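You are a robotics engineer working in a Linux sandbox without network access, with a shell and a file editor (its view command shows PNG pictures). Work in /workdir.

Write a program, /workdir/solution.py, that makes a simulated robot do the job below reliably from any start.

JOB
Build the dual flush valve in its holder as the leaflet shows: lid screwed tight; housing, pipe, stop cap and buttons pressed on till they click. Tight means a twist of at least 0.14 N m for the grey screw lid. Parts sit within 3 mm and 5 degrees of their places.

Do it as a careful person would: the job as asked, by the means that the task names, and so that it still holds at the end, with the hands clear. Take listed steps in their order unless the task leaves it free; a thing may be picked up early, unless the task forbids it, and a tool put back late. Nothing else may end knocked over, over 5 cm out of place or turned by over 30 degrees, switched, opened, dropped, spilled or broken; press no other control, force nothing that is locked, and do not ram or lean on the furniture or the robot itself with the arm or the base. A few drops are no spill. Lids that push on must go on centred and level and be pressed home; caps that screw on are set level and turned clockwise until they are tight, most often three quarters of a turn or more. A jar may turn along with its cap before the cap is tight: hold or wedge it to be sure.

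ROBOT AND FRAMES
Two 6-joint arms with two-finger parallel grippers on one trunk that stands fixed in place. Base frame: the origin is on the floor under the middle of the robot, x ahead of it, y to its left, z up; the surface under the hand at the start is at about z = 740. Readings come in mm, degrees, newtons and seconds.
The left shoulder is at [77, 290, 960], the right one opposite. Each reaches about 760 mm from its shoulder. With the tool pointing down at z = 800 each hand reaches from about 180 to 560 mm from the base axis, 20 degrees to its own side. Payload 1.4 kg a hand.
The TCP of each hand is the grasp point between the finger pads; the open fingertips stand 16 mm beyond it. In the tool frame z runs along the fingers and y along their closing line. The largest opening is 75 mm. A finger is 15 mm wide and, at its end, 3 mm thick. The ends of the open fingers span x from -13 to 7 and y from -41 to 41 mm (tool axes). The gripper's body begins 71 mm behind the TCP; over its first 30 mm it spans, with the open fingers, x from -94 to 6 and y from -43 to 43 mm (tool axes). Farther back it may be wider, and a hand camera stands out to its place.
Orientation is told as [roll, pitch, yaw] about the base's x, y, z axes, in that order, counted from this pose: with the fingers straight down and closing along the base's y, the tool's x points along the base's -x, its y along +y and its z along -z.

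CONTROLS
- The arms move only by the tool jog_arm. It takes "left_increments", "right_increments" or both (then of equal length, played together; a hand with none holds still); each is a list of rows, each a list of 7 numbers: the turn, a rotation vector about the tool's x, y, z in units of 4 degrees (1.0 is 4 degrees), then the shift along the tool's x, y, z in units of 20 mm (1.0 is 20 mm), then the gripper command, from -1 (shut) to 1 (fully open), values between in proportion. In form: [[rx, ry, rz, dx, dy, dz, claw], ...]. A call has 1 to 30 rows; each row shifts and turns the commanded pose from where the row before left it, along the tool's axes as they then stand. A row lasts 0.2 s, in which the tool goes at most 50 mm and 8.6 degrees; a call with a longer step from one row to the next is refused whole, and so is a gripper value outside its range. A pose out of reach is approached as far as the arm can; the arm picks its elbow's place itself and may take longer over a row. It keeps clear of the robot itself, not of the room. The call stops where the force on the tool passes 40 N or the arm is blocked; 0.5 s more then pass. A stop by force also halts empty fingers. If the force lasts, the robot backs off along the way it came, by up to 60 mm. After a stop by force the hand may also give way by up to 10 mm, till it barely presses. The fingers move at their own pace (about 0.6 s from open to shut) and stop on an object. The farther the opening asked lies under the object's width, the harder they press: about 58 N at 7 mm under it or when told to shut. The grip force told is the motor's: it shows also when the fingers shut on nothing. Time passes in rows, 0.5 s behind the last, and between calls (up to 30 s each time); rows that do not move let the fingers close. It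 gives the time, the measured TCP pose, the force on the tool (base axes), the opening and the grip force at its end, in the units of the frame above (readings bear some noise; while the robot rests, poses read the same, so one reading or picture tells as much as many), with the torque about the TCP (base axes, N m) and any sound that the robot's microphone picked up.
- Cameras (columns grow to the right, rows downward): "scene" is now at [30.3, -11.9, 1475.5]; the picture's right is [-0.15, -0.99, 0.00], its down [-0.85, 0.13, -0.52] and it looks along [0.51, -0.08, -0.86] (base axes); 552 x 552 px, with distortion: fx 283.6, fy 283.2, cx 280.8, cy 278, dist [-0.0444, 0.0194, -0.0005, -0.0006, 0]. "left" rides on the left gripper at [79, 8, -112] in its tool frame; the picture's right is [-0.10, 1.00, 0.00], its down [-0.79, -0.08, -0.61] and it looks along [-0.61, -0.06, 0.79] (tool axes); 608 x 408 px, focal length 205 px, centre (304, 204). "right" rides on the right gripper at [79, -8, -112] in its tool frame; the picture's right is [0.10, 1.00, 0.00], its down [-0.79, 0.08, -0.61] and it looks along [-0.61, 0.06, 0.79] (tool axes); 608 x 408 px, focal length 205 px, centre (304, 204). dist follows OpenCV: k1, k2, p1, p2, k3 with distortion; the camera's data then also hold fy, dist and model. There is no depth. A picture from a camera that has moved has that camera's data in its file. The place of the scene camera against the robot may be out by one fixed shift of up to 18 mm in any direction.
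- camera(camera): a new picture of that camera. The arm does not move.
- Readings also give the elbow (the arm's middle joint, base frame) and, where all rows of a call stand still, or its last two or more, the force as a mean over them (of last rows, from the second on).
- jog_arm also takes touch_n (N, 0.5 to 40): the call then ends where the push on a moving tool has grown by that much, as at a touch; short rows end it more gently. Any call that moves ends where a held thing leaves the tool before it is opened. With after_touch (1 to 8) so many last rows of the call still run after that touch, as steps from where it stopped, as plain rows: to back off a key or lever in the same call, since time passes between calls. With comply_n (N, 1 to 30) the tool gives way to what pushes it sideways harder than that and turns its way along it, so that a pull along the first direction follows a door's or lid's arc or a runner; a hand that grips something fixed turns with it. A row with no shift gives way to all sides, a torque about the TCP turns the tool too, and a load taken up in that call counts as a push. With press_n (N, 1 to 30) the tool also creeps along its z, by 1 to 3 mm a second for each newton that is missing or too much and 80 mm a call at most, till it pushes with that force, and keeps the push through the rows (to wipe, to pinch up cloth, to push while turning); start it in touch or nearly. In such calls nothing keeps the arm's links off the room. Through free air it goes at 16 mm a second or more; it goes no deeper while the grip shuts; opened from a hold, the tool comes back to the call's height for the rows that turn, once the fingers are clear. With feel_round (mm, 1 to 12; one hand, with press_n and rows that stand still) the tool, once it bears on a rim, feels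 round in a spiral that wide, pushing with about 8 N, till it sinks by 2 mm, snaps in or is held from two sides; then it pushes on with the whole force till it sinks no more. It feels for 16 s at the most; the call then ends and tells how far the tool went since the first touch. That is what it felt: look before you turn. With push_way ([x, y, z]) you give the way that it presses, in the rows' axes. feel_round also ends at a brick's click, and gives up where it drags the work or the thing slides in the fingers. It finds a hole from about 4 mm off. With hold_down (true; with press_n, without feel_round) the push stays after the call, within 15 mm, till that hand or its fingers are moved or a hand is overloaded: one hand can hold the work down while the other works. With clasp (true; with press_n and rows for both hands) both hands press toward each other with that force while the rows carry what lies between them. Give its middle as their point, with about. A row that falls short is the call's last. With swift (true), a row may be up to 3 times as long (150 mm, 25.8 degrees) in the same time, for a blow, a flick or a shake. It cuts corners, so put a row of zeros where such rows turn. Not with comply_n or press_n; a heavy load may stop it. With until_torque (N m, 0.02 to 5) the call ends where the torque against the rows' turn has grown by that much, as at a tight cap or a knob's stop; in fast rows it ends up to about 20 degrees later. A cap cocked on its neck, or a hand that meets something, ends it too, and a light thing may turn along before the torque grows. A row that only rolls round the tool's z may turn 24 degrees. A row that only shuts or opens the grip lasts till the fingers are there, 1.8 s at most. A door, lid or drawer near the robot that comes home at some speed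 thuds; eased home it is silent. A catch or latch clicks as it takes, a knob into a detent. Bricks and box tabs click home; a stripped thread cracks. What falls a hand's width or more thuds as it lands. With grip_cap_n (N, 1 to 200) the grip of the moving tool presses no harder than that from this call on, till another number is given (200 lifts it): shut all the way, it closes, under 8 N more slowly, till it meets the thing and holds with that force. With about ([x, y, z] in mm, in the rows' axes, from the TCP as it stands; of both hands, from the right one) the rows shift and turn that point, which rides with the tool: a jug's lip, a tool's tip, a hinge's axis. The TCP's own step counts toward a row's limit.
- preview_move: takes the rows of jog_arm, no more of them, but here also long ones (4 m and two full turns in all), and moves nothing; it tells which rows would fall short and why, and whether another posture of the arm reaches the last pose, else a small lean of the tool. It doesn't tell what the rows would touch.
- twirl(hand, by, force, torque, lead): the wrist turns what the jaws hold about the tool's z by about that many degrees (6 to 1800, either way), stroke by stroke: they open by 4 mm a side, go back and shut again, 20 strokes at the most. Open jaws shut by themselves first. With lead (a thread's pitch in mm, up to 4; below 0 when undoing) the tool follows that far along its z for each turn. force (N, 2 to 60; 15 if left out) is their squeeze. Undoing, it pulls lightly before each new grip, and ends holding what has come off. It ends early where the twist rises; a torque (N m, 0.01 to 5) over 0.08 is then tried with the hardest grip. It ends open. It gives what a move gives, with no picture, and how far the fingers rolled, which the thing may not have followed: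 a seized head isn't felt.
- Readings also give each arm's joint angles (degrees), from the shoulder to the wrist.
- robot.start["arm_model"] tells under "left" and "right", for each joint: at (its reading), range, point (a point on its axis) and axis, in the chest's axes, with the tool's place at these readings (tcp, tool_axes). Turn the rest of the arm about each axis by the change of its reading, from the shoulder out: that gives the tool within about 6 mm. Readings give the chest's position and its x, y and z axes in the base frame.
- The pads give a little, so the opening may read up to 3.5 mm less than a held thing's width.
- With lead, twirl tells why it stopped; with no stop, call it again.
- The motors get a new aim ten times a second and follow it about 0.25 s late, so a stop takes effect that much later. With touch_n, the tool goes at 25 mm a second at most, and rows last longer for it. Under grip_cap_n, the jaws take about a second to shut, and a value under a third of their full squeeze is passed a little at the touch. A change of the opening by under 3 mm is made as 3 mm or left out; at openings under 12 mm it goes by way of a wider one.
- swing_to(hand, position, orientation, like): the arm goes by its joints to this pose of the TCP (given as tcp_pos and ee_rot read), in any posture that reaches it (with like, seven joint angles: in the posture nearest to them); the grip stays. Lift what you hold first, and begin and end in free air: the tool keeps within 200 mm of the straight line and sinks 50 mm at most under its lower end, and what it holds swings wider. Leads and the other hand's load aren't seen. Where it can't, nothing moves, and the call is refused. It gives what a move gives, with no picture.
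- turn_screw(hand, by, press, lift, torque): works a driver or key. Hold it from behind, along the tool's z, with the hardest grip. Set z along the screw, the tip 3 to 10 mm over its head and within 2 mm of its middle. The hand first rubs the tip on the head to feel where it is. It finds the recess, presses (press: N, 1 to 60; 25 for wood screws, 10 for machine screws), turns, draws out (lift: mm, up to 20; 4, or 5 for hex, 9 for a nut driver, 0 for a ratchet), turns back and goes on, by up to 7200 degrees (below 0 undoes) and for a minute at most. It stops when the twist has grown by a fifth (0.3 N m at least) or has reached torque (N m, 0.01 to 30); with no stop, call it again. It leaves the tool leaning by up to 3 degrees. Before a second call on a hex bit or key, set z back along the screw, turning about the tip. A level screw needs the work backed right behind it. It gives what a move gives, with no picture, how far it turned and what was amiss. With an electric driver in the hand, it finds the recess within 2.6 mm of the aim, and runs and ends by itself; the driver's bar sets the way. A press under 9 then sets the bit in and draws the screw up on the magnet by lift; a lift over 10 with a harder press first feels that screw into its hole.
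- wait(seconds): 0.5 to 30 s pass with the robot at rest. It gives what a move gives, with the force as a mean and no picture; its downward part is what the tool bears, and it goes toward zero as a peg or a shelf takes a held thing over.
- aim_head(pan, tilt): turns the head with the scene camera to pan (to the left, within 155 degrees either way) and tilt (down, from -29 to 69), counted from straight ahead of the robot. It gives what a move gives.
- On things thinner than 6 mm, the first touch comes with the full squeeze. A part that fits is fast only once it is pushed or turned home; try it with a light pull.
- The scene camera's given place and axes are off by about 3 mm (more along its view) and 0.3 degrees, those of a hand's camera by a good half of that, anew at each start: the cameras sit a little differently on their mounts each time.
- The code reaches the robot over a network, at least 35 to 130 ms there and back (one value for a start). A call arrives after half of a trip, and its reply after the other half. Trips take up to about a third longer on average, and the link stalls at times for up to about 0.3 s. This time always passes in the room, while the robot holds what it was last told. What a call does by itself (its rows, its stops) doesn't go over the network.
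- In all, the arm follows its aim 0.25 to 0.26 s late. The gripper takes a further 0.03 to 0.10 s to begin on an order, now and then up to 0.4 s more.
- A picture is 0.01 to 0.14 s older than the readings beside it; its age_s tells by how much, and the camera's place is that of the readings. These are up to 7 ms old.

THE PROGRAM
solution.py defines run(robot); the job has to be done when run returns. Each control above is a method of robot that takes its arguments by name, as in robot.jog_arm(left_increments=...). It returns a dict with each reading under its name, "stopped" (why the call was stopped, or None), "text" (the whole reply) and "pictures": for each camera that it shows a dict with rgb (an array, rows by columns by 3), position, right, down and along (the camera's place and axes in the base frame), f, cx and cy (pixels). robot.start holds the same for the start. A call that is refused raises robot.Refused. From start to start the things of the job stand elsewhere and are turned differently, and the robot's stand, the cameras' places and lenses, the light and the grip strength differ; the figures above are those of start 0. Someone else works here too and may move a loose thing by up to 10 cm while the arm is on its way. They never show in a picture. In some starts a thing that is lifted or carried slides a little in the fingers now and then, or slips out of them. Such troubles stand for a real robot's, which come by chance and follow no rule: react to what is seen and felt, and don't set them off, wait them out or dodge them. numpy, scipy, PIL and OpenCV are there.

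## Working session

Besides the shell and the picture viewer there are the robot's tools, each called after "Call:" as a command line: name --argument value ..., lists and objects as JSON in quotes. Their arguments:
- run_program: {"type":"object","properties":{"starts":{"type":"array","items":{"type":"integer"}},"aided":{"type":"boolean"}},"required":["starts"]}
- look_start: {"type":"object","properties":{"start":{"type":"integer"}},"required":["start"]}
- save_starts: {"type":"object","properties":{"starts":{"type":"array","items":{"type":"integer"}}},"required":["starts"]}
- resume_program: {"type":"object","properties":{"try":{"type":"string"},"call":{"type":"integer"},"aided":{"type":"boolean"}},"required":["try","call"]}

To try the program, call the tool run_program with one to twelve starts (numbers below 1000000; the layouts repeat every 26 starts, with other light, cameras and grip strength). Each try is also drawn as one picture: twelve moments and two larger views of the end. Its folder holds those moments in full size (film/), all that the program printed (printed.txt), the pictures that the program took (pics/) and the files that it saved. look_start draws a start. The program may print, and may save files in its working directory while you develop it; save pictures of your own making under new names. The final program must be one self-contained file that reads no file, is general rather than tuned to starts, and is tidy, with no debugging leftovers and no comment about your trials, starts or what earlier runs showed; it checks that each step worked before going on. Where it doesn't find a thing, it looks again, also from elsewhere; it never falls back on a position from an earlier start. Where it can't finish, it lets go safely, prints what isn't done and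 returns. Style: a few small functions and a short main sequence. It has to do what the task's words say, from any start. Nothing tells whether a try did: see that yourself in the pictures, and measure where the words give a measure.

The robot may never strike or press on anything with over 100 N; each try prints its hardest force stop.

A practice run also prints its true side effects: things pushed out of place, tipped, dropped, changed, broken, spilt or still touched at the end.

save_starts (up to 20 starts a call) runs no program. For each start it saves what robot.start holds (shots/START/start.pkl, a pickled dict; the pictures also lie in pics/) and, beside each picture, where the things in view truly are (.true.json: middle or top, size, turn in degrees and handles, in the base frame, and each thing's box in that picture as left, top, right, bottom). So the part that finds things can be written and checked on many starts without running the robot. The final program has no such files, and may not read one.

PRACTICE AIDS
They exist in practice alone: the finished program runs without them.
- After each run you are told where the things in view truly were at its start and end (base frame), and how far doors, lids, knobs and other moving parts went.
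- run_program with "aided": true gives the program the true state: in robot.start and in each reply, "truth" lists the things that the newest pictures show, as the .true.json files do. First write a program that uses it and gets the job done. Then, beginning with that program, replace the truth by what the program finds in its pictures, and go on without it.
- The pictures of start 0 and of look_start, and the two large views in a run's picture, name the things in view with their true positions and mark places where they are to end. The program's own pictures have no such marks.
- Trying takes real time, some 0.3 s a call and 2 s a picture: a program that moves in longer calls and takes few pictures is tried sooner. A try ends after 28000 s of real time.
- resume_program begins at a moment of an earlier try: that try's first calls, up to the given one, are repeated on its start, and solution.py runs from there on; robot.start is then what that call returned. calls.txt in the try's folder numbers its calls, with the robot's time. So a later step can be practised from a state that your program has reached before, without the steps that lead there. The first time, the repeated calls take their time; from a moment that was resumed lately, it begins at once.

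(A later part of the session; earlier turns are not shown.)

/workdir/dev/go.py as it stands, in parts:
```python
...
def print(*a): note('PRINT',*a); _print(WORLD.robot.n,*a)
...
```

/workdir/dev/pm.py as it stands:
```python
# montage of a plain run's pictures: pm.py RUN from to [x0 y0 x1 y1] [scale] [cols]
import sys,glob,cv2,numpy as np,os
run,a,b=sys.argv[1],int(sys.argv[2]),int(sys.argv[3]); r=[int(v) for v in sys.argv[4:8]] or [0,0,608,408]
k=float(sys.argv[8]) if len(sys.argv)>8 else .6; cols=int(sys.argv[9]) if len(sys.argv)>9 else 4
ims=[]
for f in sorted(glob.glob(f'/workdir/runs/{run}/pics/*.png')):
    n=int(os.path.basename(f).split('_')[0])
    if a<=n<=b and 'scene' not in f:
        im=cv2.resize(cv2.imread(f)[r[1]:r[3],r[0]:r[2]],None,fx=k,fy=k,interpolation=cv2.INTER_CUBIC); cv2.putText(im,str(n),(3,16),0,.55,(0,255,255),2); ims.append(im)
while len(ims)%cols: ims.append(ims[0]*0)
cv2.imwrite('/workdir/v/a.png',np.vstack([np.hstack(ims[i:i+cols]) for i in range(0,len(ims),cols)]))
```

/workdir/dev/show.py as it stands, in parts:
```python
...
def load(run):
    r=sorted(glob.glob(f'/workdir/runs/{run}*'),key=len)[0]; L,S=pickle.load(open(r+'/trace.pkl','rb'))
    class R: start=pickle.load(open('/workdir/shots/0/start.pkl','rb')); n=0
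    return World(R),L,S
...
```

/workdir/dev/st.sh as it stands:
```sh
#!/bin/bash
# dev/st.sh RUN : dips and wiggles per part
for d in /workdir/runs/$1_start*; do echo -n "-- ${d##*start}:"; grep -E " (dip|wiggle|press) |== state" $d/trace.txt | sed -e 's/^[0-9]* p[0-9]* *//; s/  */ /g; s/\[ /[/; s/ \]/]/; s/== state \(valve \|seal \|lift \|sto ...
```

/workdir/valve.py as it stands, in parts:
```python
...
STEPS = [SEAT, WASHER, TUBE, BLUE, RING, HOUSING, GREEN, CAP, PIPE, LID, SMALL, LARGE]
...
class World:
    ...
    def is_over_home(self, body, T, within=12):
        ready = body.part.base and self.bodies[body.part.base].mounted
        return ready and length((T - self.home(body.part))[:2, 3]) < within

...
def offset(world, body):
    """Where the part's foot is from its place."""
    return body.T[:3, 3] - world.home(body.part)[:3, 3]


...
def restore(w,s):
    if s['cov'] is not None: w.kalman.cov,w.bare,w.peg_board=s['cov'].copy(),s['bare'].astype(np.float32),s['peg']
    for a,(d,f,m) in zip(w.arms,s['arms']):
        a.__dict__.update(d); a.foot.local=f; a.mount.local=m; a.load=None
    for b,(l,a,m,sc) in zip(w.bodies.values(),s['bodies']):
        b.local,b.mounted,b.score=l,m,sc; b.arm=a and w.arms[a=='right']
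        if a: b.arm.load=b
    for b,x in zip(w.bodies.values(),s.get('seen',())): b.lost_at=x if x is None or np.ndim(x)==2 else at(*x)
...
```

View /workdir/v/a.png

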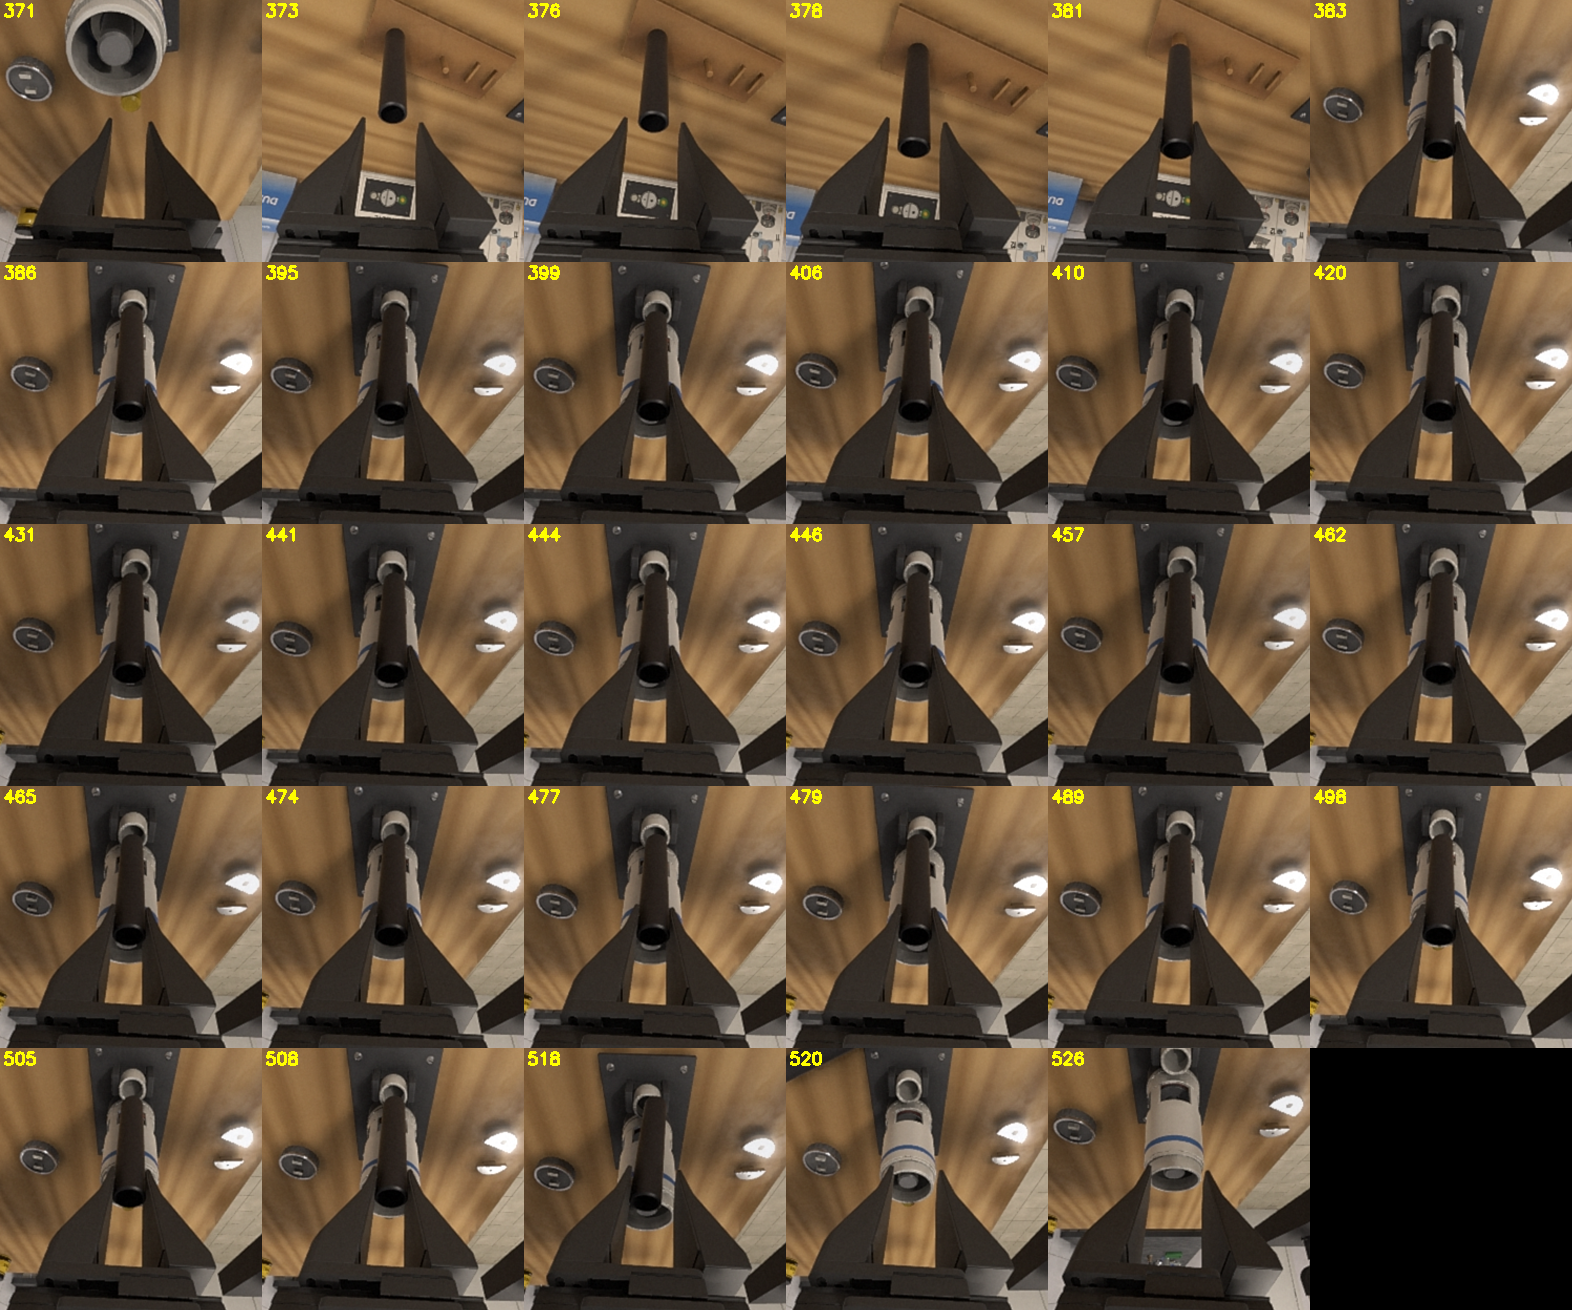

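```bash
cd /workdir && ls runs/043_start135/pics/*.png | xargs -n1 basename | tail -45 | tr '\n' ' '; python dev/pm.py 043_start135 745 830 180 100 430 300 1.05 6
```

```text
709_right.png 719_right.png 723_right.png 732_right.png 735_right.png 738_right.png 741_right.png 743_right.png 746_right.png 748_right.png 751_right.png 756_right.png 758_right.png 768_right.png 771_right.png 773_right.png 784_right.png 786_right.png 791_right.png 794_right.png 796_right.png 802_right.png 804_right.png 807_right.png 809_right.png 811_right.png 813_right.png 815_right.png 817_right.png 819_right.png 821_right.png 824_left.png 826_left.png 828_left.png 830_left.png 833_right.png 836_right.png 838_right.png 840_right.png 842_right.png 844_right.png 847_left.png 849_left.png 851_left.png 853_left.png 
```

View /workdir/v/a.png

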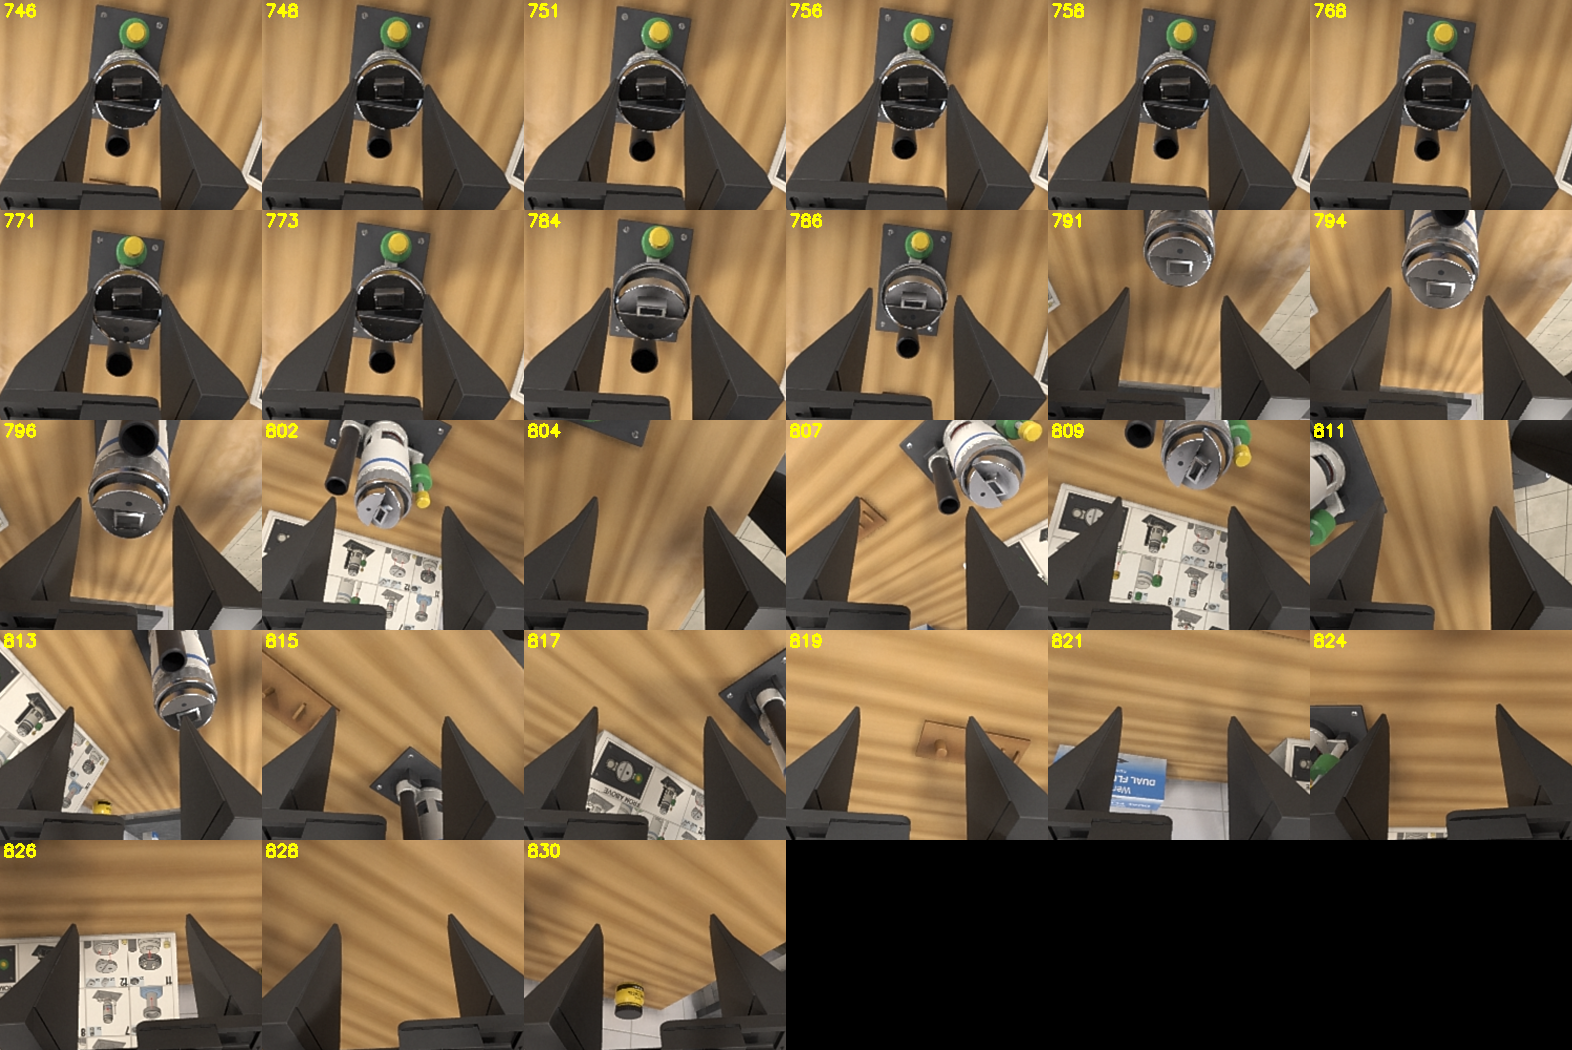

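```bash
cd /workdir && python dev/pm.py 043_start135 645 745 180 100 430 300 1.05 6
```

```text
(no output)
```

View /workdir/v/a.png

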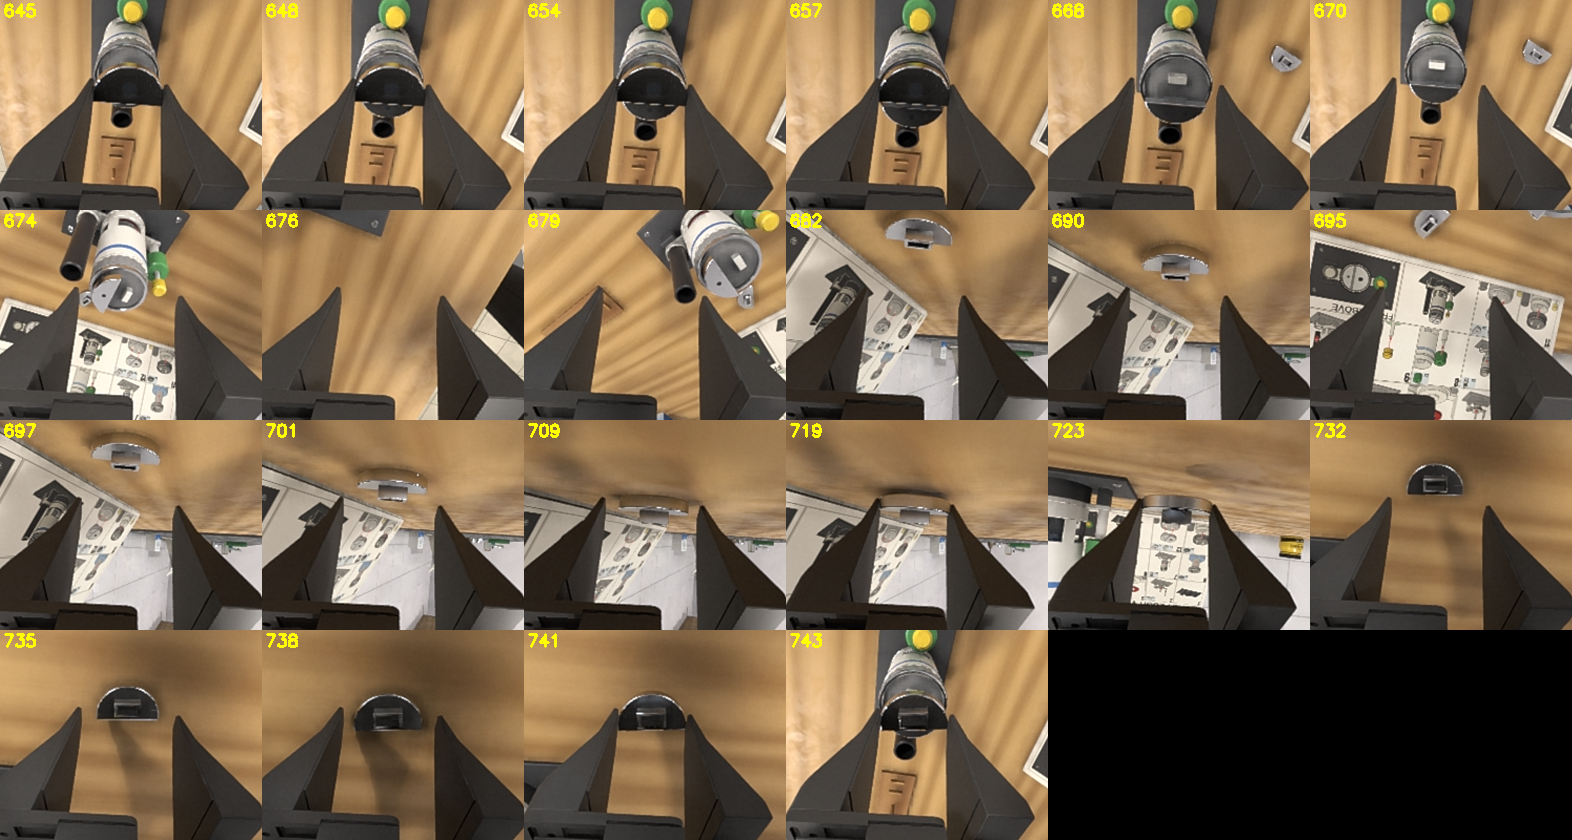

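```bash
cd /workdir && python dev/pm.py 043_start135 640 670 245 130 365 240 4 3; grep -n "" runs/043_start135/calls.txt | sed -n '585,620p' | cut -d: -f2 | tr '\n' ';'
```

```text
585 1275.3 s camera;586 1278.4 s jog_arm;587 1278.5 s camera;588 1280.8 s jog_arm;589 1282.8 s jog_arm;590 1283.0 s camera;591 1289.4 s jog_arm;592 1289.5 s camera;593 1292.7 s jog_arm;594 1295.3 s jog_arm;595 1295.6 s camera;596 1298.9 s jog_arm;597 1301.5 s jog_arm;598 1304.2 s jog_arm;599 1306.8 s jog_arm;600 1309.5 s jog_arm;601 1309.6 s camera;602 1311.3 s jog_arm;603 1312.6 s jog_arm;604 1312.7 s camera;605 1314.2 s jog_arm;606 1317.9 s jog_arm;607 1319.8 s jog_arm;608 1323.8 s jog_arm;609 1326.0 s jog_arm;610 1330.4 s jog_arm;611 1332.7 s jog_arm;612 1333.9 s jog_arm;613 1334.8 s swing_to;614 1334.9 s camera;615 1337.3 s jog_arm;616 1337.5 s camera;617 1339.1 s jog_arm;618 1340.1 s jog_arm;619 1345.5 s jog_arm;620 1345.7 s camera;
```

View /workdir/v/a.png

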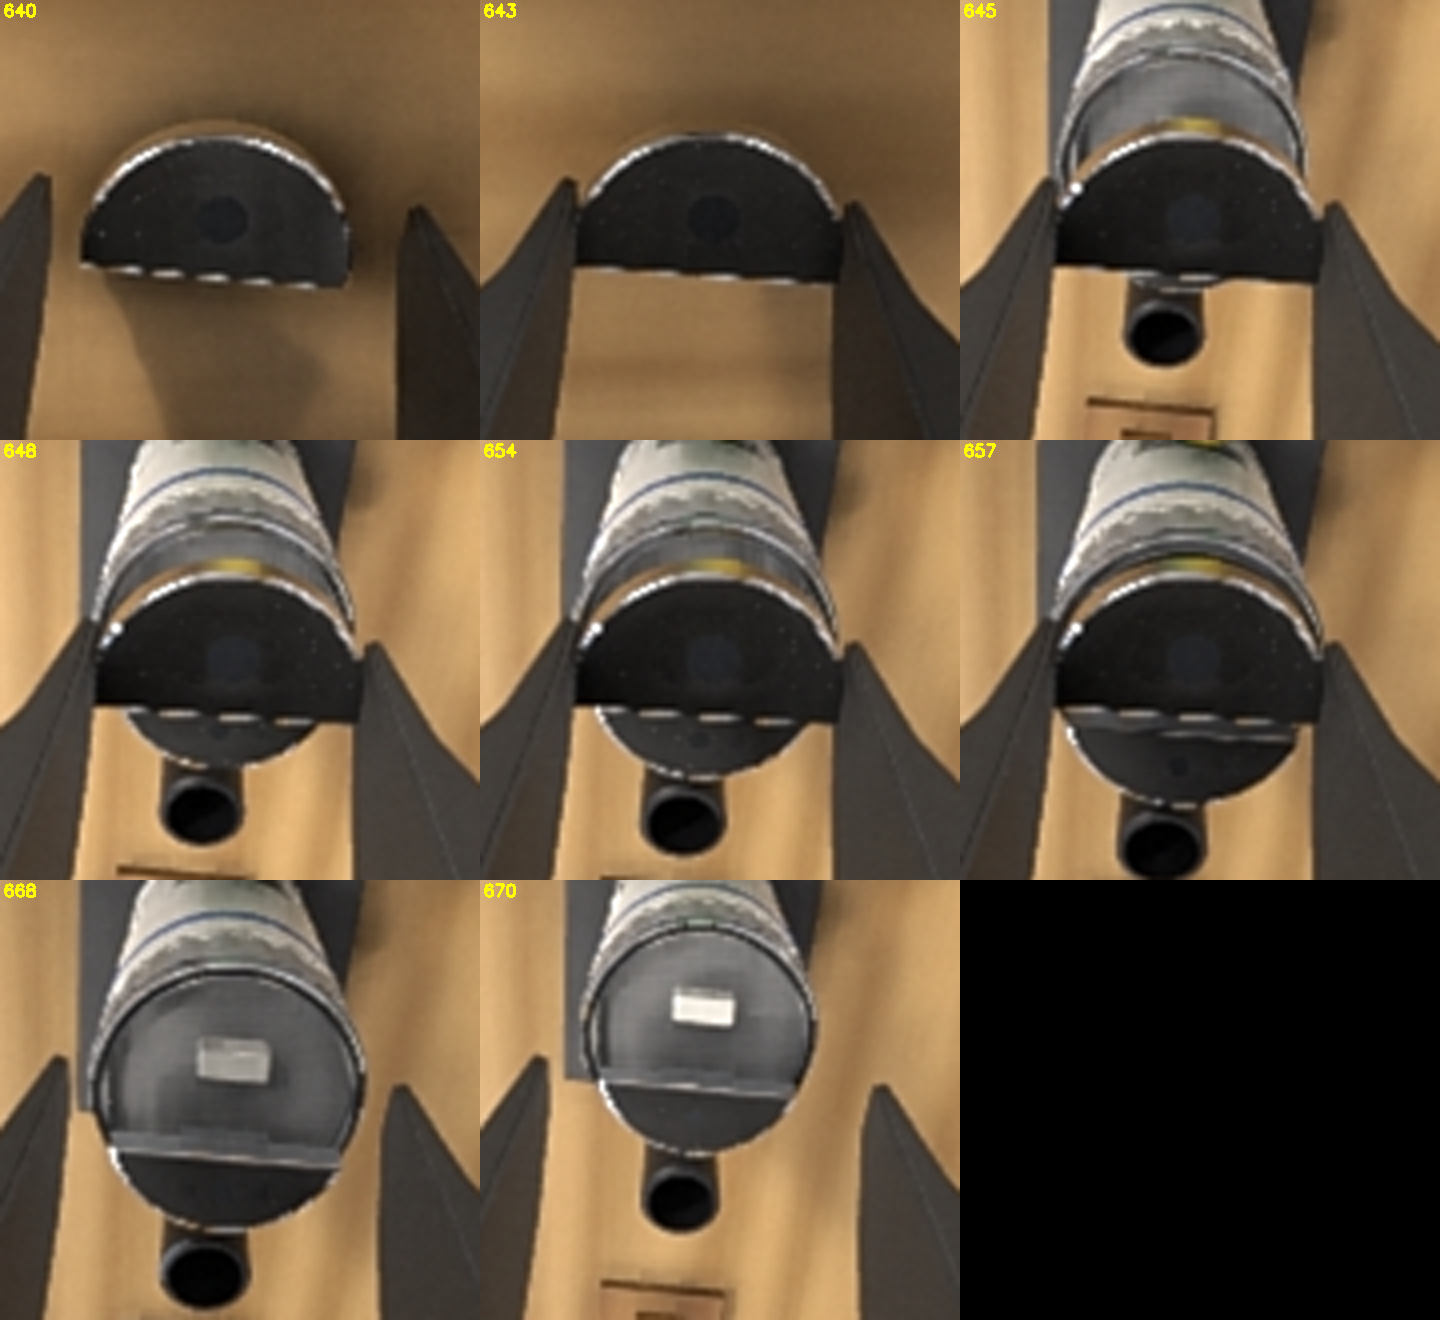

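```bash
cd /workdir && (dev/st.sh 039; dev/st.sh 042) | sed -e 's/| seat.*| housing/| housing/' ; sed -n '80,140p' dev/trace.py
```

```text
-- 100:| housing d8.4 d10.9 w8.3 d7.9 d7.7 w8.2 d8.1 d7.5 w7.8 d10.8 d2.2 P | green d51.3 | cap d5.3 P | pipe d11.5 p P | lid d5 p | small d2 P | large d7.1 d4 P 

-- 101:| housing d5.5 P | green d52.8 p | cap d5.8 P | pipe d5.8 P | lid d5.7 p | small d6.7 P | large d6.1 d2.1 P 

-- 102:| housing d4.7 P | green d55.4 | cap d10.2 P | pipe d12.6 P | lid d5.1 p | small d3.3 P | large d5.3 p P 

-- 103:| housing d1.4 P | green d53.1 p | cap d6.1 P | pipe d11.3 P | lid d6.3 p | small d7.7 P | large d0.8 P 

-- 104:| housing d6.7 P | green d51.1 p | cap d1.8 P | pipe d8.5 P | lid d5.9 p | small d7.9 P | large d6 P 

-- 105:| housing d2 P | green d57.5 p | cap d1.8 P | pipe d4.1 P | lid d6.9 p | small d1.5 P | large d6.5 P 

-- 106:| housing d2.5 P | green d52.7 p | cap d5.7 P | pipe d11 P | lid d5.7 p | small d3.7 P | large d7.4 P 

-- 107:| housing d1.6 P | green d55.8 p | cap d5.3 P | pipe d8.1 p P | lid d5.6 p | small d8 P | large d5.1 P 

-- 108:| housing d5.5 P | green d56.5 w-1 p | cap d4.4 P | pipe d7.2 P | lid d7.9 p | small d7.8 d8.1 w1.4 P | large d3.4 P 

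-- 109:| housing d1.3 P | green d52.8 w-0.1 p | cap d5.8 P | pipe 

-- 110:| housing d1.2 P | green d55.3 | cap d5.4 P | pipe d7.7 P | lid d5.5 p | small d1.4 P | large d4.1 P 

-- 111:| housing d5.9 P | green d52.5 p | cap d4.8 P | pipe d14.8 d14.6 w15.3 d14.8 P | lid d6 p | small d3 P | large d6.8 P 

-- 112:| housing d2 P | green d56.6 w-1.5 p | cap d1.9 P | pipe d12.7 P | lid d6.4 p | small d7.2 P | large d6.5 P 

-- 113:| housing d7.2 d7.8 w3.2 P | green d56.5 w-0.3 p | cap d5.8 P | pipe d11.7 d5.9 P | lid d6.4 p | small d6.1 d4.8 P | large d8.4 P 

-- 114:| housing d7 d6.4 w1.4 P | green d53.1 p | cap d7.8 P | pipe d11.8 P | lid d5.8 p | small d7.2 P | large d7.9 d7 P 

-- 115:| housing d2 P | green d51 p | cap d3.5 P | pipe d11.8 P | lid d5.9 p | small d1.6 P | large d3.5 P 

-- 116:| housing d2 P | green d55.8 | cap d5.6 P | pipe d8.6 P | lid d5 p | small d7 P | large d2.5 P 

-- 117:| housing d7.6 d7.5 w1.6 P | green d52.3 p | cap d8 P | pipe d7 P | lid d7.4 p | small d1.5 P | large d7.8 d2.1 P 

-- 118:| housing d1.9 P | green d53.7 p | cap d3.5 P | pipe d5.5 P | lid d8.5 p | small d1.6 P | large d9.2 d9.1 w9.3 d9.1 d9.2 w7.5 d8.9 d9.3 w3.2 P 

-- 119:| housing 

-- 120:| housing d7.2 d2 P | green d52.6 | cap d5.5 P | pipe d12.1 d11.1 w5.3 P | lid d4.8 p | small d6.9 P | large d6.3 d7.5 w4.4 P 

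-- 121:| housing d3.4 P | green d56.4 w-0.8 p | cap d2.9 P | pipe d6.8 P | lid d6.1 p | small d2.4 P | large d2.1 P 

-- 122:| housing d2 P | green d51.5 p | cap d6.4 P | pipe d10.6 P | lid d6.5 p | small d2 P | large d6.5 d7.2 P 

-- 123:| housing d2.4 P | green d52.4 p | cap d0.9 P | pipe d4.3 P | lid d5.7 p | small d1.6 P | large d5.5 d5.9 w1.2 P 

    else: setattr(owner,name,g)
for _n in ('land','slide','settle','dip'): traced(Arm,_n)
for _n in ('press','wiggle'): traced(globals(),_n)
traced(globals(),'stroke',lambda r,arm,path,limit,*a:(' '.join(f'{100*x:.0f}' for x in r),f'/{100*limit:.0f}',*((TRUTH[LID]['yaw'],TRUTH[LID]['centre']) if LID in TRUTH else ())))
traced(globals(),'plan_stroke',lambda r,*a:(r[0].name,r[2],angle_between(r[1][:3,2],-UP)))
traced(globals(),'plan',lambda r,w,b,*a:(b.part.name,r[0].arm.name,'tilt',round(angle_between(r[0].T[:3,2],-UP)),apply(r[0].T,PAD),r[1] is not None and r[1][:2,3]))
_fing=Arm.fingers
def _f(arm,opening,*a):
    _fing(arm,opening,*a)
    if WORLD and (opening==43 or opening==0 and sys._getframe(1).f_code.co_name=='grip'): note('  shut',opening,'->',round(arm.gap,1))
Arm.fingers=_f
```

```bash
cd /workdir && for r in 039_start100 042_start112 042_start121; do awk '/== state small/,0' runs/$r/trace.txt | cut -c1-175 | sed 's/  */ /g' | grep -v "^[0-9]* p[0-9]* \(plan\|said\)" | head -48; echo; done
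```

```text
689 p150 == state small button
692 p151 look small button 0.74 base None gap 33 err [-8.2 4.1 3.9] true [477.0, 310.0, 748.0] 0 -164.00
696 p152 look small button 0.71 base None gap 33 err [-8.2 4.2 3.9] true [477.0, 310.0, 748.0] 0 -164.00
700 p153 look small button 0.78 base None gap 33 err [-8.2 4.3 3.9] true [477.0, 310.0, 748.0] 0 -164.00
701 p153 shut 0 -> 16.80
703 p154 look small button 0.83 base None gap 17 err [-8.8 4. 3.5] true [476.0, 310.0, 784.0] 0 -164.00
706 p155 look small button 0.72 base 0.88 gap 17 err [-6.6 2.8 4.6] true [362.0, -2.0, 783.0] 1 1.00
715 p156 look small button 0.80 base None gap 35 err [-7.2 3.7 3.9] true [363.0, -1.0, 748.0] 0 0.00
718 p157 look small button 0.81 base None gap 35 err [-7.3 3.8 3.9] true [363.0, -1.0, 748.0] 0 0.00
721 p158 look small button 0.80 base None gap 35 err [-7.4 3.9 3.9] true [363.0, -1.0, 748.0] 0 0.00
722 p158 shut 0 -> 16.80
724 p159 look small button 0.74 base None gap 17 err [-6.9 4.6 4. ] true [363.0, -3.0, 782.0] 0 1.00
726 p160 look small button 0.65 base 0.83 gap 17 off [-1.2 -0.3 24.5] err [-3.7 5.3 2.8] true [495.0, -116.0, 922.0] 1 -90.00
727 p160 settle [ 0.4 -1.8 13.9] x1
728 p161 look small button 0.75 base 0.87 gap 17 off [ 0.7 -2.1 14.1] err [-3.2 5.4 3.5] true [496.0, -118.0, 911.0] 1 -91.00
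733 p161 settle [ 0.1 -0.1 10.5] x5
734 p162 look small button 0.76 base 0.82 gap 17 off [-0.2 0. 10.1] err [-3.9 5.6 3.6] true [496.0, -116.0, 907.0] 1 -90.00
741 p162 settle [-0.2 0.1 9.8] x7
742 p163 look small button 0.78 base 0.82 gap 17 off [-0.1 -0.4 9.7] err [-3.9 5.1 3.2] true [496.0, -116.0, 907.0] 1 -91.00
746 p163 settle [ 0.3 0.1 10.6] x4
747 p164 look small button 0.74 base 0.83 gap 17 off [ 0.4 0.1 10.6] err [-4.4 5.7 3.1] true [497.0, -116.0, 908.0] 1 -90.00
748 p164 dip [ 0.6 -0.8 2. ]
749 p164 slide [ 1.3 -0.3 1.3]
750 p165 look small button 0.78 base 0.82 gap 17 off [1.1 0. 1.4] err [-3.7 5.6 3. ] true [497.0, -116.0, 899.0] 1 -90.00
751 p165 slide [1.3 0.1 1.2]
753 p165 press [ 0.1 -1.9 -0.6] True
756 p166 look small button 0.78 base 0.84 gap 27 off [ 0.2 -0.3 0.5] err [-4.7 5.4 3.3] true [497.0, -116.0, 898.0] 0 -90.00
758 p167 look small button 0.84 base 0.85 gap 27 off [ 0.1 -0.2 0.6] err [-4.7 5.4 3.2] true [497.0, -116.0, 898.0] 0 -90.00
758 p167 == state large button
761 p168 look large button 0.89 base None gap 64 err [-9. 3.2 4.3] true [379.0, 208.0, 748.0] 0 45.00
764 p169 look large button 0.85 base None gap 64 err [-9. 3. 4.3] true [379.0, 208.0, 748.0] 0 45.00
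766 p170 look large button 0.86 base None gap 64 err [-9.1 3.1 4.3] true [379.0, 208.0, 748.0] 0 45.00
767 p170 shut 0 -> 47.30
769 p171 look large button 0.86 base None gap 47 err [-9.3 2.8 3.8] true [377.0, 208.0, 783.0] 0 46.00
771 p172 look large button 0.88 base 0.81 gap 47 err [-6.3 3.3 4. ] true [357.0, -5.0, 783.0] 1 -1.00
781 p173 look large button 0.83 base None gap 64 err [-6.8 3.3 3.9] true [363.0, -3.0, 748.0] 0 -1.00
785 p174 look large button 0.81 base None gap 64 err [-6.8 3.3 3.9] true [363.0, -3.0, 748.0] 0 -1.00
787 p175 look large button 0.75 base None gap 64 err [-7. 3.4 3.9] true [363.0, -3.0, 748.0] 0 -1.00
788 p175 shut 0 -> 47.30
790 p176 look large button 0.76 base None gap 47 err [-6.6 3.2 3.1] true [360.0, -5.0, 781.0] 1 -1.00
792 p177 look large button 0.80 base 0.72 gap 47 off [-1.9 0.1 29.4] err [-5. 3.9 0.3] true [495.0, -89.0, 930.0] 1 -91.00
795 p177 settle [ 0.3 0.8 15. ] x3
796 p178 look large button 0.73 base 0.70 gap 47 off [ 0.4 1.2 15.5] err [-6.1 3.9 0.5] true [498.0, -88.0, 916.0] 2 -90.00
802 p178 settle [ 0.7 -0.1 11.9] x6
803 p179 look large button 0.68 base 0.80 gap 47 off [ 0.6 -0.3 11.8] err [-5.9 4.4 0.8] true [498.0, -90.0, 912.0] 2 -90.00
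805 p179 settle [ 0.6 0.1 10. ] x2
806 p180 look large button 0.63 base 0.74 gap 47 off [0.4 0.3 9.8] err [-6.1 3.9 -0.2] true [498.0, -89.0, 911.0] 2 -90.00
807 p180 dip [-1.5 1.3 7.1]

569 p134 == state small button
572 p135 look small button 0.88 base None gap 35 err [-1.6 3. 4.3] true [483.0, -41.0, 748.0] 0 -80.00
575 p136 look small button 0.91 base None gap 35 err [-1.7 3.1 4.3] true [483.0, -41.0, 748.0] 0 -80.00
578 p137 look small button 0.82 base None gap 35 err [-1.6 3.2 4.3] true [483.0, -41.0, 748.0] 0 -80.00
579 p137 shut 0 -> 17.10
581 p138 look small button 0.64 base None gap 17 err [-1.4 3.1 4.2] true [481.0, -42.0, 781.0] 0 -80.00
583 p139 look small button 0.69 base 0.81 gap 17 off [-4. 0.1 25.2] err [-2.8 4.3 3.8] true [493.0, -215.0, 922.0] 1 -94.00
584 p139 settle [-0.4 0.6 13.7] x1
585 p140 look small button 0.77 base 0.80 gap 17 off [-0.1 0.8 13.6] err [-3. 4.9 4.2] true [497.0, -215.0, 910.0] 1 -94.00
592 p140 settle [ 0.8 -0.3 10.8] x7
593 p141 look small button 0.66 base 0.81 gap 17 off [ 0.6 -0.2 10.4] err [-2.5 3.9 3.9] true [497.0, -215.0, 907.0] 1 -94.00
594 p141 dip [0. 0.3 7.2]
595 p141 slide [-0.3 -0.2 1.9]
596 p142 look small button 0.82 base 0.80 gap 17 off [-0.3 -0.2 2.1] err [-2.3 4.8 3.6] true [496.0, -216.0, 899.0] 2 -94.00
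597 p142 slide [-0. -0.2 1.5]
599 p142 press [-0.3 -0.4 1.2] True
602 p143 look small button 0.74 base 0.79 gap 27 off [ 0.1 -0.2 0.6] err [-2.9 4.1 3.3] true [497.0, -215.0, 898.0] 0 -94.00
604 p144 look small button 0.86 base 0.76 gap 27 off [-0. -0.2 0.6] err [-2.9 4. 3.3] true [497.0, -215.0, 898.0] 0 -94.00
604 p144 == state large button
607 p145 look large button 0.90 base None gap 64 err [-1.8 5.2 4. ] true [315.0, 20.0, 748.0] 0 -72.00
610 p146 look large button 0.88 base None gap 64 err [-2. 5.3 4. ] true [315.0, 20.0, 748.0] 0 -72.00
612 p147 look large button 0.88 base None gap 64 err [-2.2 5.3 4. ] true [315.0, 20.0, 748.0] 0 -72.00
613 p147 shut 0 -> 47.40
615 p148 look large button 0.82 base None gap 47 err [-1.6 5.4 4. ] true [313.0, 20.0, 783.0] 0 -71.00
617 p149 look large button 0.82 base 0.74 gap 47 off [ 0.5 0.7 29.8] err [-2.3 5.2 3.3] true [498.0, -190.0, 927.0] 1 -93.00
618 p149 settle [-0.8 1. 13.9] x1
619 p150 look large button 0.86 base 0.70 gap 47 off [-0.5 1.4 13.8] err [-2.4 4.8 3.2] true [497.0, -189.0, 911.0] 0 -92.00
627 p150 settle [ 0.5 -0.3 11.1] x8
628 p151 look large button 0.90 base 0.69 gap 47 off [ 0.9 -0.1 10.9] err [-3.2 5.2 3.5] true [499.0, -191.0, 908.0] 0 -92.00
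633 p151 settle [0.2 0.1 9.5] x5
634 p152 look large button 0.93 base 0.74 gap 47 off [-0.2 0.1 9.7] err [-3.2 5.4 3.2] true [498.0, -191.0, 907.0] 0 -91.00
635 p152 dip [-0.3 0.8 6.5]
636 p152 slide [0.7 1. 1. ]
637 p153 look large button 0.82 base 0.64 gap 47 off [0.2 1.1 0.7] err [-2.8 5.3 2.4] true [498.0, -190.0, 899.0] 1 -91.00
638 p153 slide [0.4 1.3 0.6]
640 p153 press [ 0.5 -1.1 0.4] True
643 p154 look large button 0.81 base 0.70 gap 57 off [0.2 0.3 0.2] err [-2.9 4.3 3. ] true [498.0, -190.0, 898.0] 0 -91.00
645 p155 look large button 0.88 base 0.72 gap 57 off [0.1 0.4 0.2] err [-3. 4.3 3. ] true [498.0, -190.0, 898.0] 0 -91.00
646 p155 PRINT The valve is built.

605 p142 == state small button
608 p143 look small button 0.91 base None gap 34 err [ 3.8 -7.6 4. ] true [564.0, 210.0, 748.0] 0 -124.00
612 p144 look small button 0.94 base None gap 34 err [ 4. -7.7 4. ] true [564.0, 210.0, 748.0] 0 -124.00
614 p145 look small button 0.92 base None gap 34 err [ 4.2 -7.8 4. ] true [564.0, 210.0, 748.0] 0 -124.00
615 p145 shut 0 -> 16.80
617 p146 look small button 0.85 base None gap 17 err [ 4.9 -7.8 4.7] true [560.0, 211.0, 775.0] 1 -124.00
619 p147 look small button 0.74 base 0.79 gap 17 off [-2.1 1.3 27.1] err [ 2.9 -6.5 4. ] true [409.0, -78.0, 924.0] 0 -135.00
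621 p147 settle [-0.8 0.1 14.2] x2
622 p148 look small button 0.74 base 0.79 gap 17 off [ 0.4 1.1 14.3] err [ 3.3 -6.7 3.1] true [411.0, -78.0, 912.0] 1 -135.00
623 p148 settle [ 0. -0.4 9.4] x1
624 p149 look small button 0.77 base 0.76 gap 17 off [ 0. -0.4 9.2] err [ 2.9 -6.1 3.2] true [411.0, -80.0, 907.0] 1 -135.00
625 p149 dip [-0. -0.3 2.4]
626 p149 slide [ 0.4 -0.3 1.3]
627 p150 look small button 0.81 base 0.80 gap 17 off [ 0.4 -0.8 1.7] err [ 3.2 -6.5 3.6] true [411.0, -80.0, 899.0] 1 -135.00
628 p150 slide [ 0.6 -0.9 1.8]
630 p150 press [-0.5 -0.1 0. ] True
633 p151 look small button 0.74 base 0.76 gap 27 off [0.3 0.2 1.1] err [ 2.1 -5.7 3.8] true [412.0, -80.0, 898.0] 0 -134.00
635 p152 look small button 0.82 base 0.80 gap 27 off [0.2 0.3 1. ] err [ 2. -5.7 3.7] true [412.0, -80.0, 898.0] 0 -134.00
635 p152 == state large button
640 p153 look large button 0.86 base None gap 65 err [ 2.4 -7.5 4.4] true [541.0, -93.0, 748.0] 0 -163.00
643 p154 look large button 0.79 base None gap 65 err [ 1.9 -7.3 4.4] true [541.0, -93.0, 748.0] 0 -163.00
646 p155 look large button 0.86 base None gap 65 err [ 2. -7.5 4.4] true [541.0, -93.0, 748.0] 0 -163.00
647 p155 shut 0 -> 47.40
649 p156 look large button 0.74 base None gap 47 err [ 3.2 -8.6 4.8] true [539.0, -93.0, 778.0] 1 -163.00
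651 p157 look large button 0.81 base 0.62 gap 47 off [-0.2 1. 25. ] err [ 2.4 -6.4 3.9] true [429.0, -60.0, 922.0] 1 -133.00
652 p157 settle [-0.2 1.6 14.2] x1
653 p158 look large button 0.74 base 0.57 gap 47 off [-0.4 2.1 14. ] err [ 2.1 -6.5 4. ] true [429.0, -59.0, 911.0] 0 -134.00
657 p158 settle [0.4 0.2 9.7] x4
658 p159 look large button 0.75 base 0.64 gap 47 off [0.5 0.1 9.6] err [ 2.1 -5.7 3.6] true [430.0, -62.0, 907.0] 0 -135.00
659 p159 dip [-0.2 0.7 2.1]
660 p159 slide [0.2 0.4 1.5]
661 p160 look large button 0.94 base 0.60 gap 47 off [0.5 0.6 1.1] err [ 2.9 -6.3 3.3] true [429.0, -61.0, 899.0] 1 -134.00
662 p160 slide [0.6 0.1 0.5]
664 p160 press [0.8 0.3 0.4] True
667 p161 look large button 0.95 base 0.60 gap 57 off [-0.2 0.2 0.4] err [ 2.3 -6.5 3.4] true [429.0, -61.0, 898.0] 0 -134.00
669 p162 look large button 0.81 base 0.56 gap 57 off [-0.1 0.3 0.3] err [ 2.3 -6.5 3.3] true [429.0, -61.0, 898.0] 0 -134.00
670 p162 PRINT The valve is built.
```

```bash
cd /workdir && cat > dev/relerr.py <<'E'
# believed minus true offset from the base, for each look at a held part: relerr.py PART RUN...
import sys; sys.path.insert(0,'/workdir/dev'); sys.path.insert(0,'/workdir')
from show import *
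part=[p for p in STEPS if p.name==sys.argv[1]][0]
FINAL={'small button':(898,(-15.4,)),'large button':(898,(10.2,)),'overflow pipe':(831,(-47,)),'stop cap':(862,(48,)),'screw lid':(886,(0,)),'housing':(828,(0,))}
for run in sys.argv[2:]:
    w,L,S=load(run); out=[]
    for i,l in enumerate(L):
        if l['body']!=part.name: continue
        restore(w,l['state']); b=w.bodies[part]
        if not(b.known and b.arm and w.is_over_home(b,b.T,15)): continue
        t=l['truth'][part.name]; out.append('%d:%.1f'%(i+1,offset(w,b)[2]-(t['centre'][2]-FINAL[part.name][0])) if not out else '%.1f'%(offset(w,b)[2]-(t['centre'][2]-FINAL[part.name][0])))
    print(run[-12:],*out[:22],flush=True)
E
R=$(ls runs | grep -E '^(034|039|042)'); python dev/relerr.py "large button" $R > /tmp/r1.txt & python dev/relerr.py "small button" $R > /tmp/r2.txt; wait; paste -d'|' /tmp/r1.txt <(cut -c13- /tmp/r2.txt); python dev/relerr.py "overflow pipe" $R
```

```text
034_start55 157:0.6 0.5 0.5 0.9 0.6|129:0.9 0.8 0.8 1.2 0.7 0.3 1.3 0.7 0.4 0.2 0.6 0.8 1.1 0.6 0.9 0.9 1.2
034_start69 146:1.1 1.8 1.1 0.9 0.6|133:0.8 0.8 0.2 0.7 0.3 0.1 0.1
034_start70 151:0.4 0.4 -0.0 -0.5|136:0.8 1.8 1.4 0.9
034_start71 143:1.4 1.5 1.3 0.6 0.2|127:0.3 0.2 0.9 0.2 -0.1
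034_start72 151:-0.4 -0.5 0.0 -0.1 1.1 0.3 0.4|141:0.7 0.5 1.1 0.6
034_start73 155:0.7 1.6 1.1 0.8 0.3 -1.1 -1.6 -2.6 -1.9 -1.9 -1.6 -2.1 -1.6 -2.8 -1.8 -1.9 -2.9 -2.5 -2.6 -1.7 -3.2 -2.0|140:-0.2 -0.2 0.3 -0.1
034_start74 149:-2.4 -2.3 -2.7 -2.8|134:0.7 0.2 0.6 0.2
034_start75 157:-0.6 -0.5 -0.4 -0.3 -0.6 -0.6 -0.8|142:0.8 1.1 1.1 0.5
034_start76 159:-0.8 -2.3 -2.0 -1.7 -1.9 -1.7 -2.1 -1.8 -1.7|144:0.5 0.5 0.3 0.6
034_start77 157:1.1 1.4 1.4 0.6|139:2.7 3.2 3.0 2.5 1.4 1.6 1.9
034_start82 158:0.5 0.6 1.5 1.1 1.0 1.0|133:1.9 1.6 1.6 -0.3 1.6 2.0 0.5 1.0 1.4 1.6 0.8 2.3 1.9 1.4
034_start94 155:-1.1 -0.3 -0.8 -0.8|140:0.7 1.3 1.3 0.9
039_start100 177:-2.6 -2.5 -2.2 -3.2 -3.0 -2.1 -2.7 -2.7 -3.1| 160:0.5 1.1 1.1 0.7 0.6 0.4
039_start101 149:-0.9 -0.8 -0.7 -1.0 -0.5 -0.7| 134:1.0 0.3 0.6 0.0
039_start102 151:-2.4 -3.0 -3.5 -3.2 -3.1| 136:0.4 0.5 0.3 0.2
039_start103 141:0.3 -0.0 0.8 0.0| 125:1.0 2.1 1.1 1.6 0.9
039_start104 136:0.8 0.2 -0.2 0.0| 124:0.7 0.8 1.4 0.8 0.7 1.3
039_start105 159:0.3 0.5 -0.6 0.4| 138:0.1 0.8 0.7 0.7 0.9
039_start106 141:1.0 1.3 1.3 1.2 1.5 0.8| 131:1.1 0.6 0.9 0.8
039_start107 143:0.6 0.5 1.2 0.7 1.0| 128:0.8 0.9 1.9 1.0
039_start108 148:0.7 0.9 1.2 0.3| 127:1.9 1.5 1.3 1.8 1.2 -0.6 2.2 1.4 0.1 1.3
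039_start109|
039_start110 145:0.4 -0.2 -0.1 0.1| 128:1.0 1.4 1.1 1.4 0.9 0.9
039_start111 137:-1.5 -0.9 -1.1 -1.3 -1.8| 127:-0.7 0.2 -0.2 0.2
042_start112 149:0.8 0.8 0.9 0.7 -0.3| 139:1.2 1.6 1.4 1.1
042_start113 151:0.9 0.6 0.7 0.3| 138:-0.3 -0.7 -0.0 -0.5 -0.6 -0.9 -0.4
042_start114 158:0.8 1.2 0.7 1.2 0.8 1.1 0.7| 142:0.5 0.8 1.2 1.3 1.2
042_start115 145:0.6 1.2 1.0 0.7| 134:0.7 1.3 0.7 1.4 0.8
042_start116 145:-0.7 -1.7 -1.5 -1.0| 135:0.5 0.9 0.8 0.7
042_start117 152:1.1 1.5 0.8 1.1 0.6 5.8 7.3 2.4 0.2 1.5| 137:1.1 0.6 1.1 0.8
042_start118 139:0.8 0.6 1.3 0.0 1.1 0.7 0.7 1.5 0.4 0.3 1.1 1.0 0.0 0.4 1.2 0.1 0.5 0.8 0.0 1.2| 126:-0.2 0.5 1.4 1.2 0.7
042_start119|
042_start120 154:-0.7 -0.7 -0.3 -0.9 -0.6 -0.8 -0.2 -0.5 -1.1 -0.6| 139:0.3 1.1 1.3 0.9
042_start121 157:1.0 1.0 0.6 0.1| 147:1.1 0.3 0.2 0.7
042_start122 148:0.1 -0.6 -0.7 -0.5 -0.7 -0.7 -0.1| 133:1.4 1.3 1.2 1.5
042_start123 134:-0.2 -0.6 -1.6 -1.6 -1.7 -1.3 -1.3 -0.7 -1.3 -1.5| 124:0.3 -0.1 0.3 -0.1
034_start55 105:0.8 0.2 0.8 1.8
034_start69 110:0.6 -0.3 0.4 0.2
034_start70 100:0.0 1.1 0.9 0.4
034_start71 103:-0.8 -0.3 -0.2 -0.7 -0.8 -0.4
034_start72 112:4.5 3.9 4.5 4.2 4.3 4.3
034_start73 108:-0.2 -0.4 -0.8 0.2
034_start74 107:-0.8 0.1 0.2 -0.0
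034_start75 116:-1.2 -1.5 -0.6 -0.7 -0.7 -0.3
034_start76 117:-0.3 -0.8 -1.4 -0.5
034_start77 116:-0.1 1.0 0.8 0.1 0.7
034_start82 110:-1.2 -0.1 0.7 0.4
034_start94 117:-1.9 -0.9 -1.4 -1.3 -0.7
039_start100 131:-0.8 -0.4 -0.1 -0.1 -0.1 0.1
039_start101 111:-1.1 -0.7 -0.6 -1.4 -0.7
039_start102 108:-0.6 -0.3 0.4 -0.1
039_start103 102:-0.4 -0.1 -0.2 0.7 0.4
039_start104 101:-0.7 -0.4 -0.2 0.2
039_start105 109:-0.9 -0.3 -0.7 0.2
039_start106 108:-1.7 -0.9 -1.4 -0.9 -1.5
039_start107 104:-1.0 -0.1 0.5 0.2
039_start108 103:-0.2 0.4 0.1 -0.0 0.5 0.4
039_start109 109:15.6
039_start110 106:-1.1 0.2 0.1 0.1
039_start111 98:0.0 0.8 1.2 1.5 1.1 1.3 1.6 1.1 1.4 1.4 1.8
042_start112 114:0.4 0.2 0.2 0.2 -0.5
042_start113 107:0.8 0.4 0.5 -0.4 -2.0 -2.2 -2.1 -2.0
042_start114 109:-0.7 -0.6 -0.8 -0.9 -0.4 -0.9
042_start115 106:-0.9 0.0 0.1 -0.6 0.3
042_start116 107:0.0 -0.3 -0.6 -0.1
042_start117 108:-0.3 -0.7 -0.3 -0.5 -0.3 -0.3
042_start118 102:-0.7 0.1 -0.8 -0.1 0.1 -0.6
042_start119
042_start120 110:-0.6 -0.6 -1.5 -1.1 -1.4 -2.5 -1.8 -1.7 -2.8 -1.9
042_start121 123:-0.1 0.4 0.4 -0.1 -2.3
042_start122 99:-0.7 -0.8 -0.6 -0.9 0.2
042_start123 100:-1.5 -1.0 0.2 -2.4 -1.8 -2.2
```

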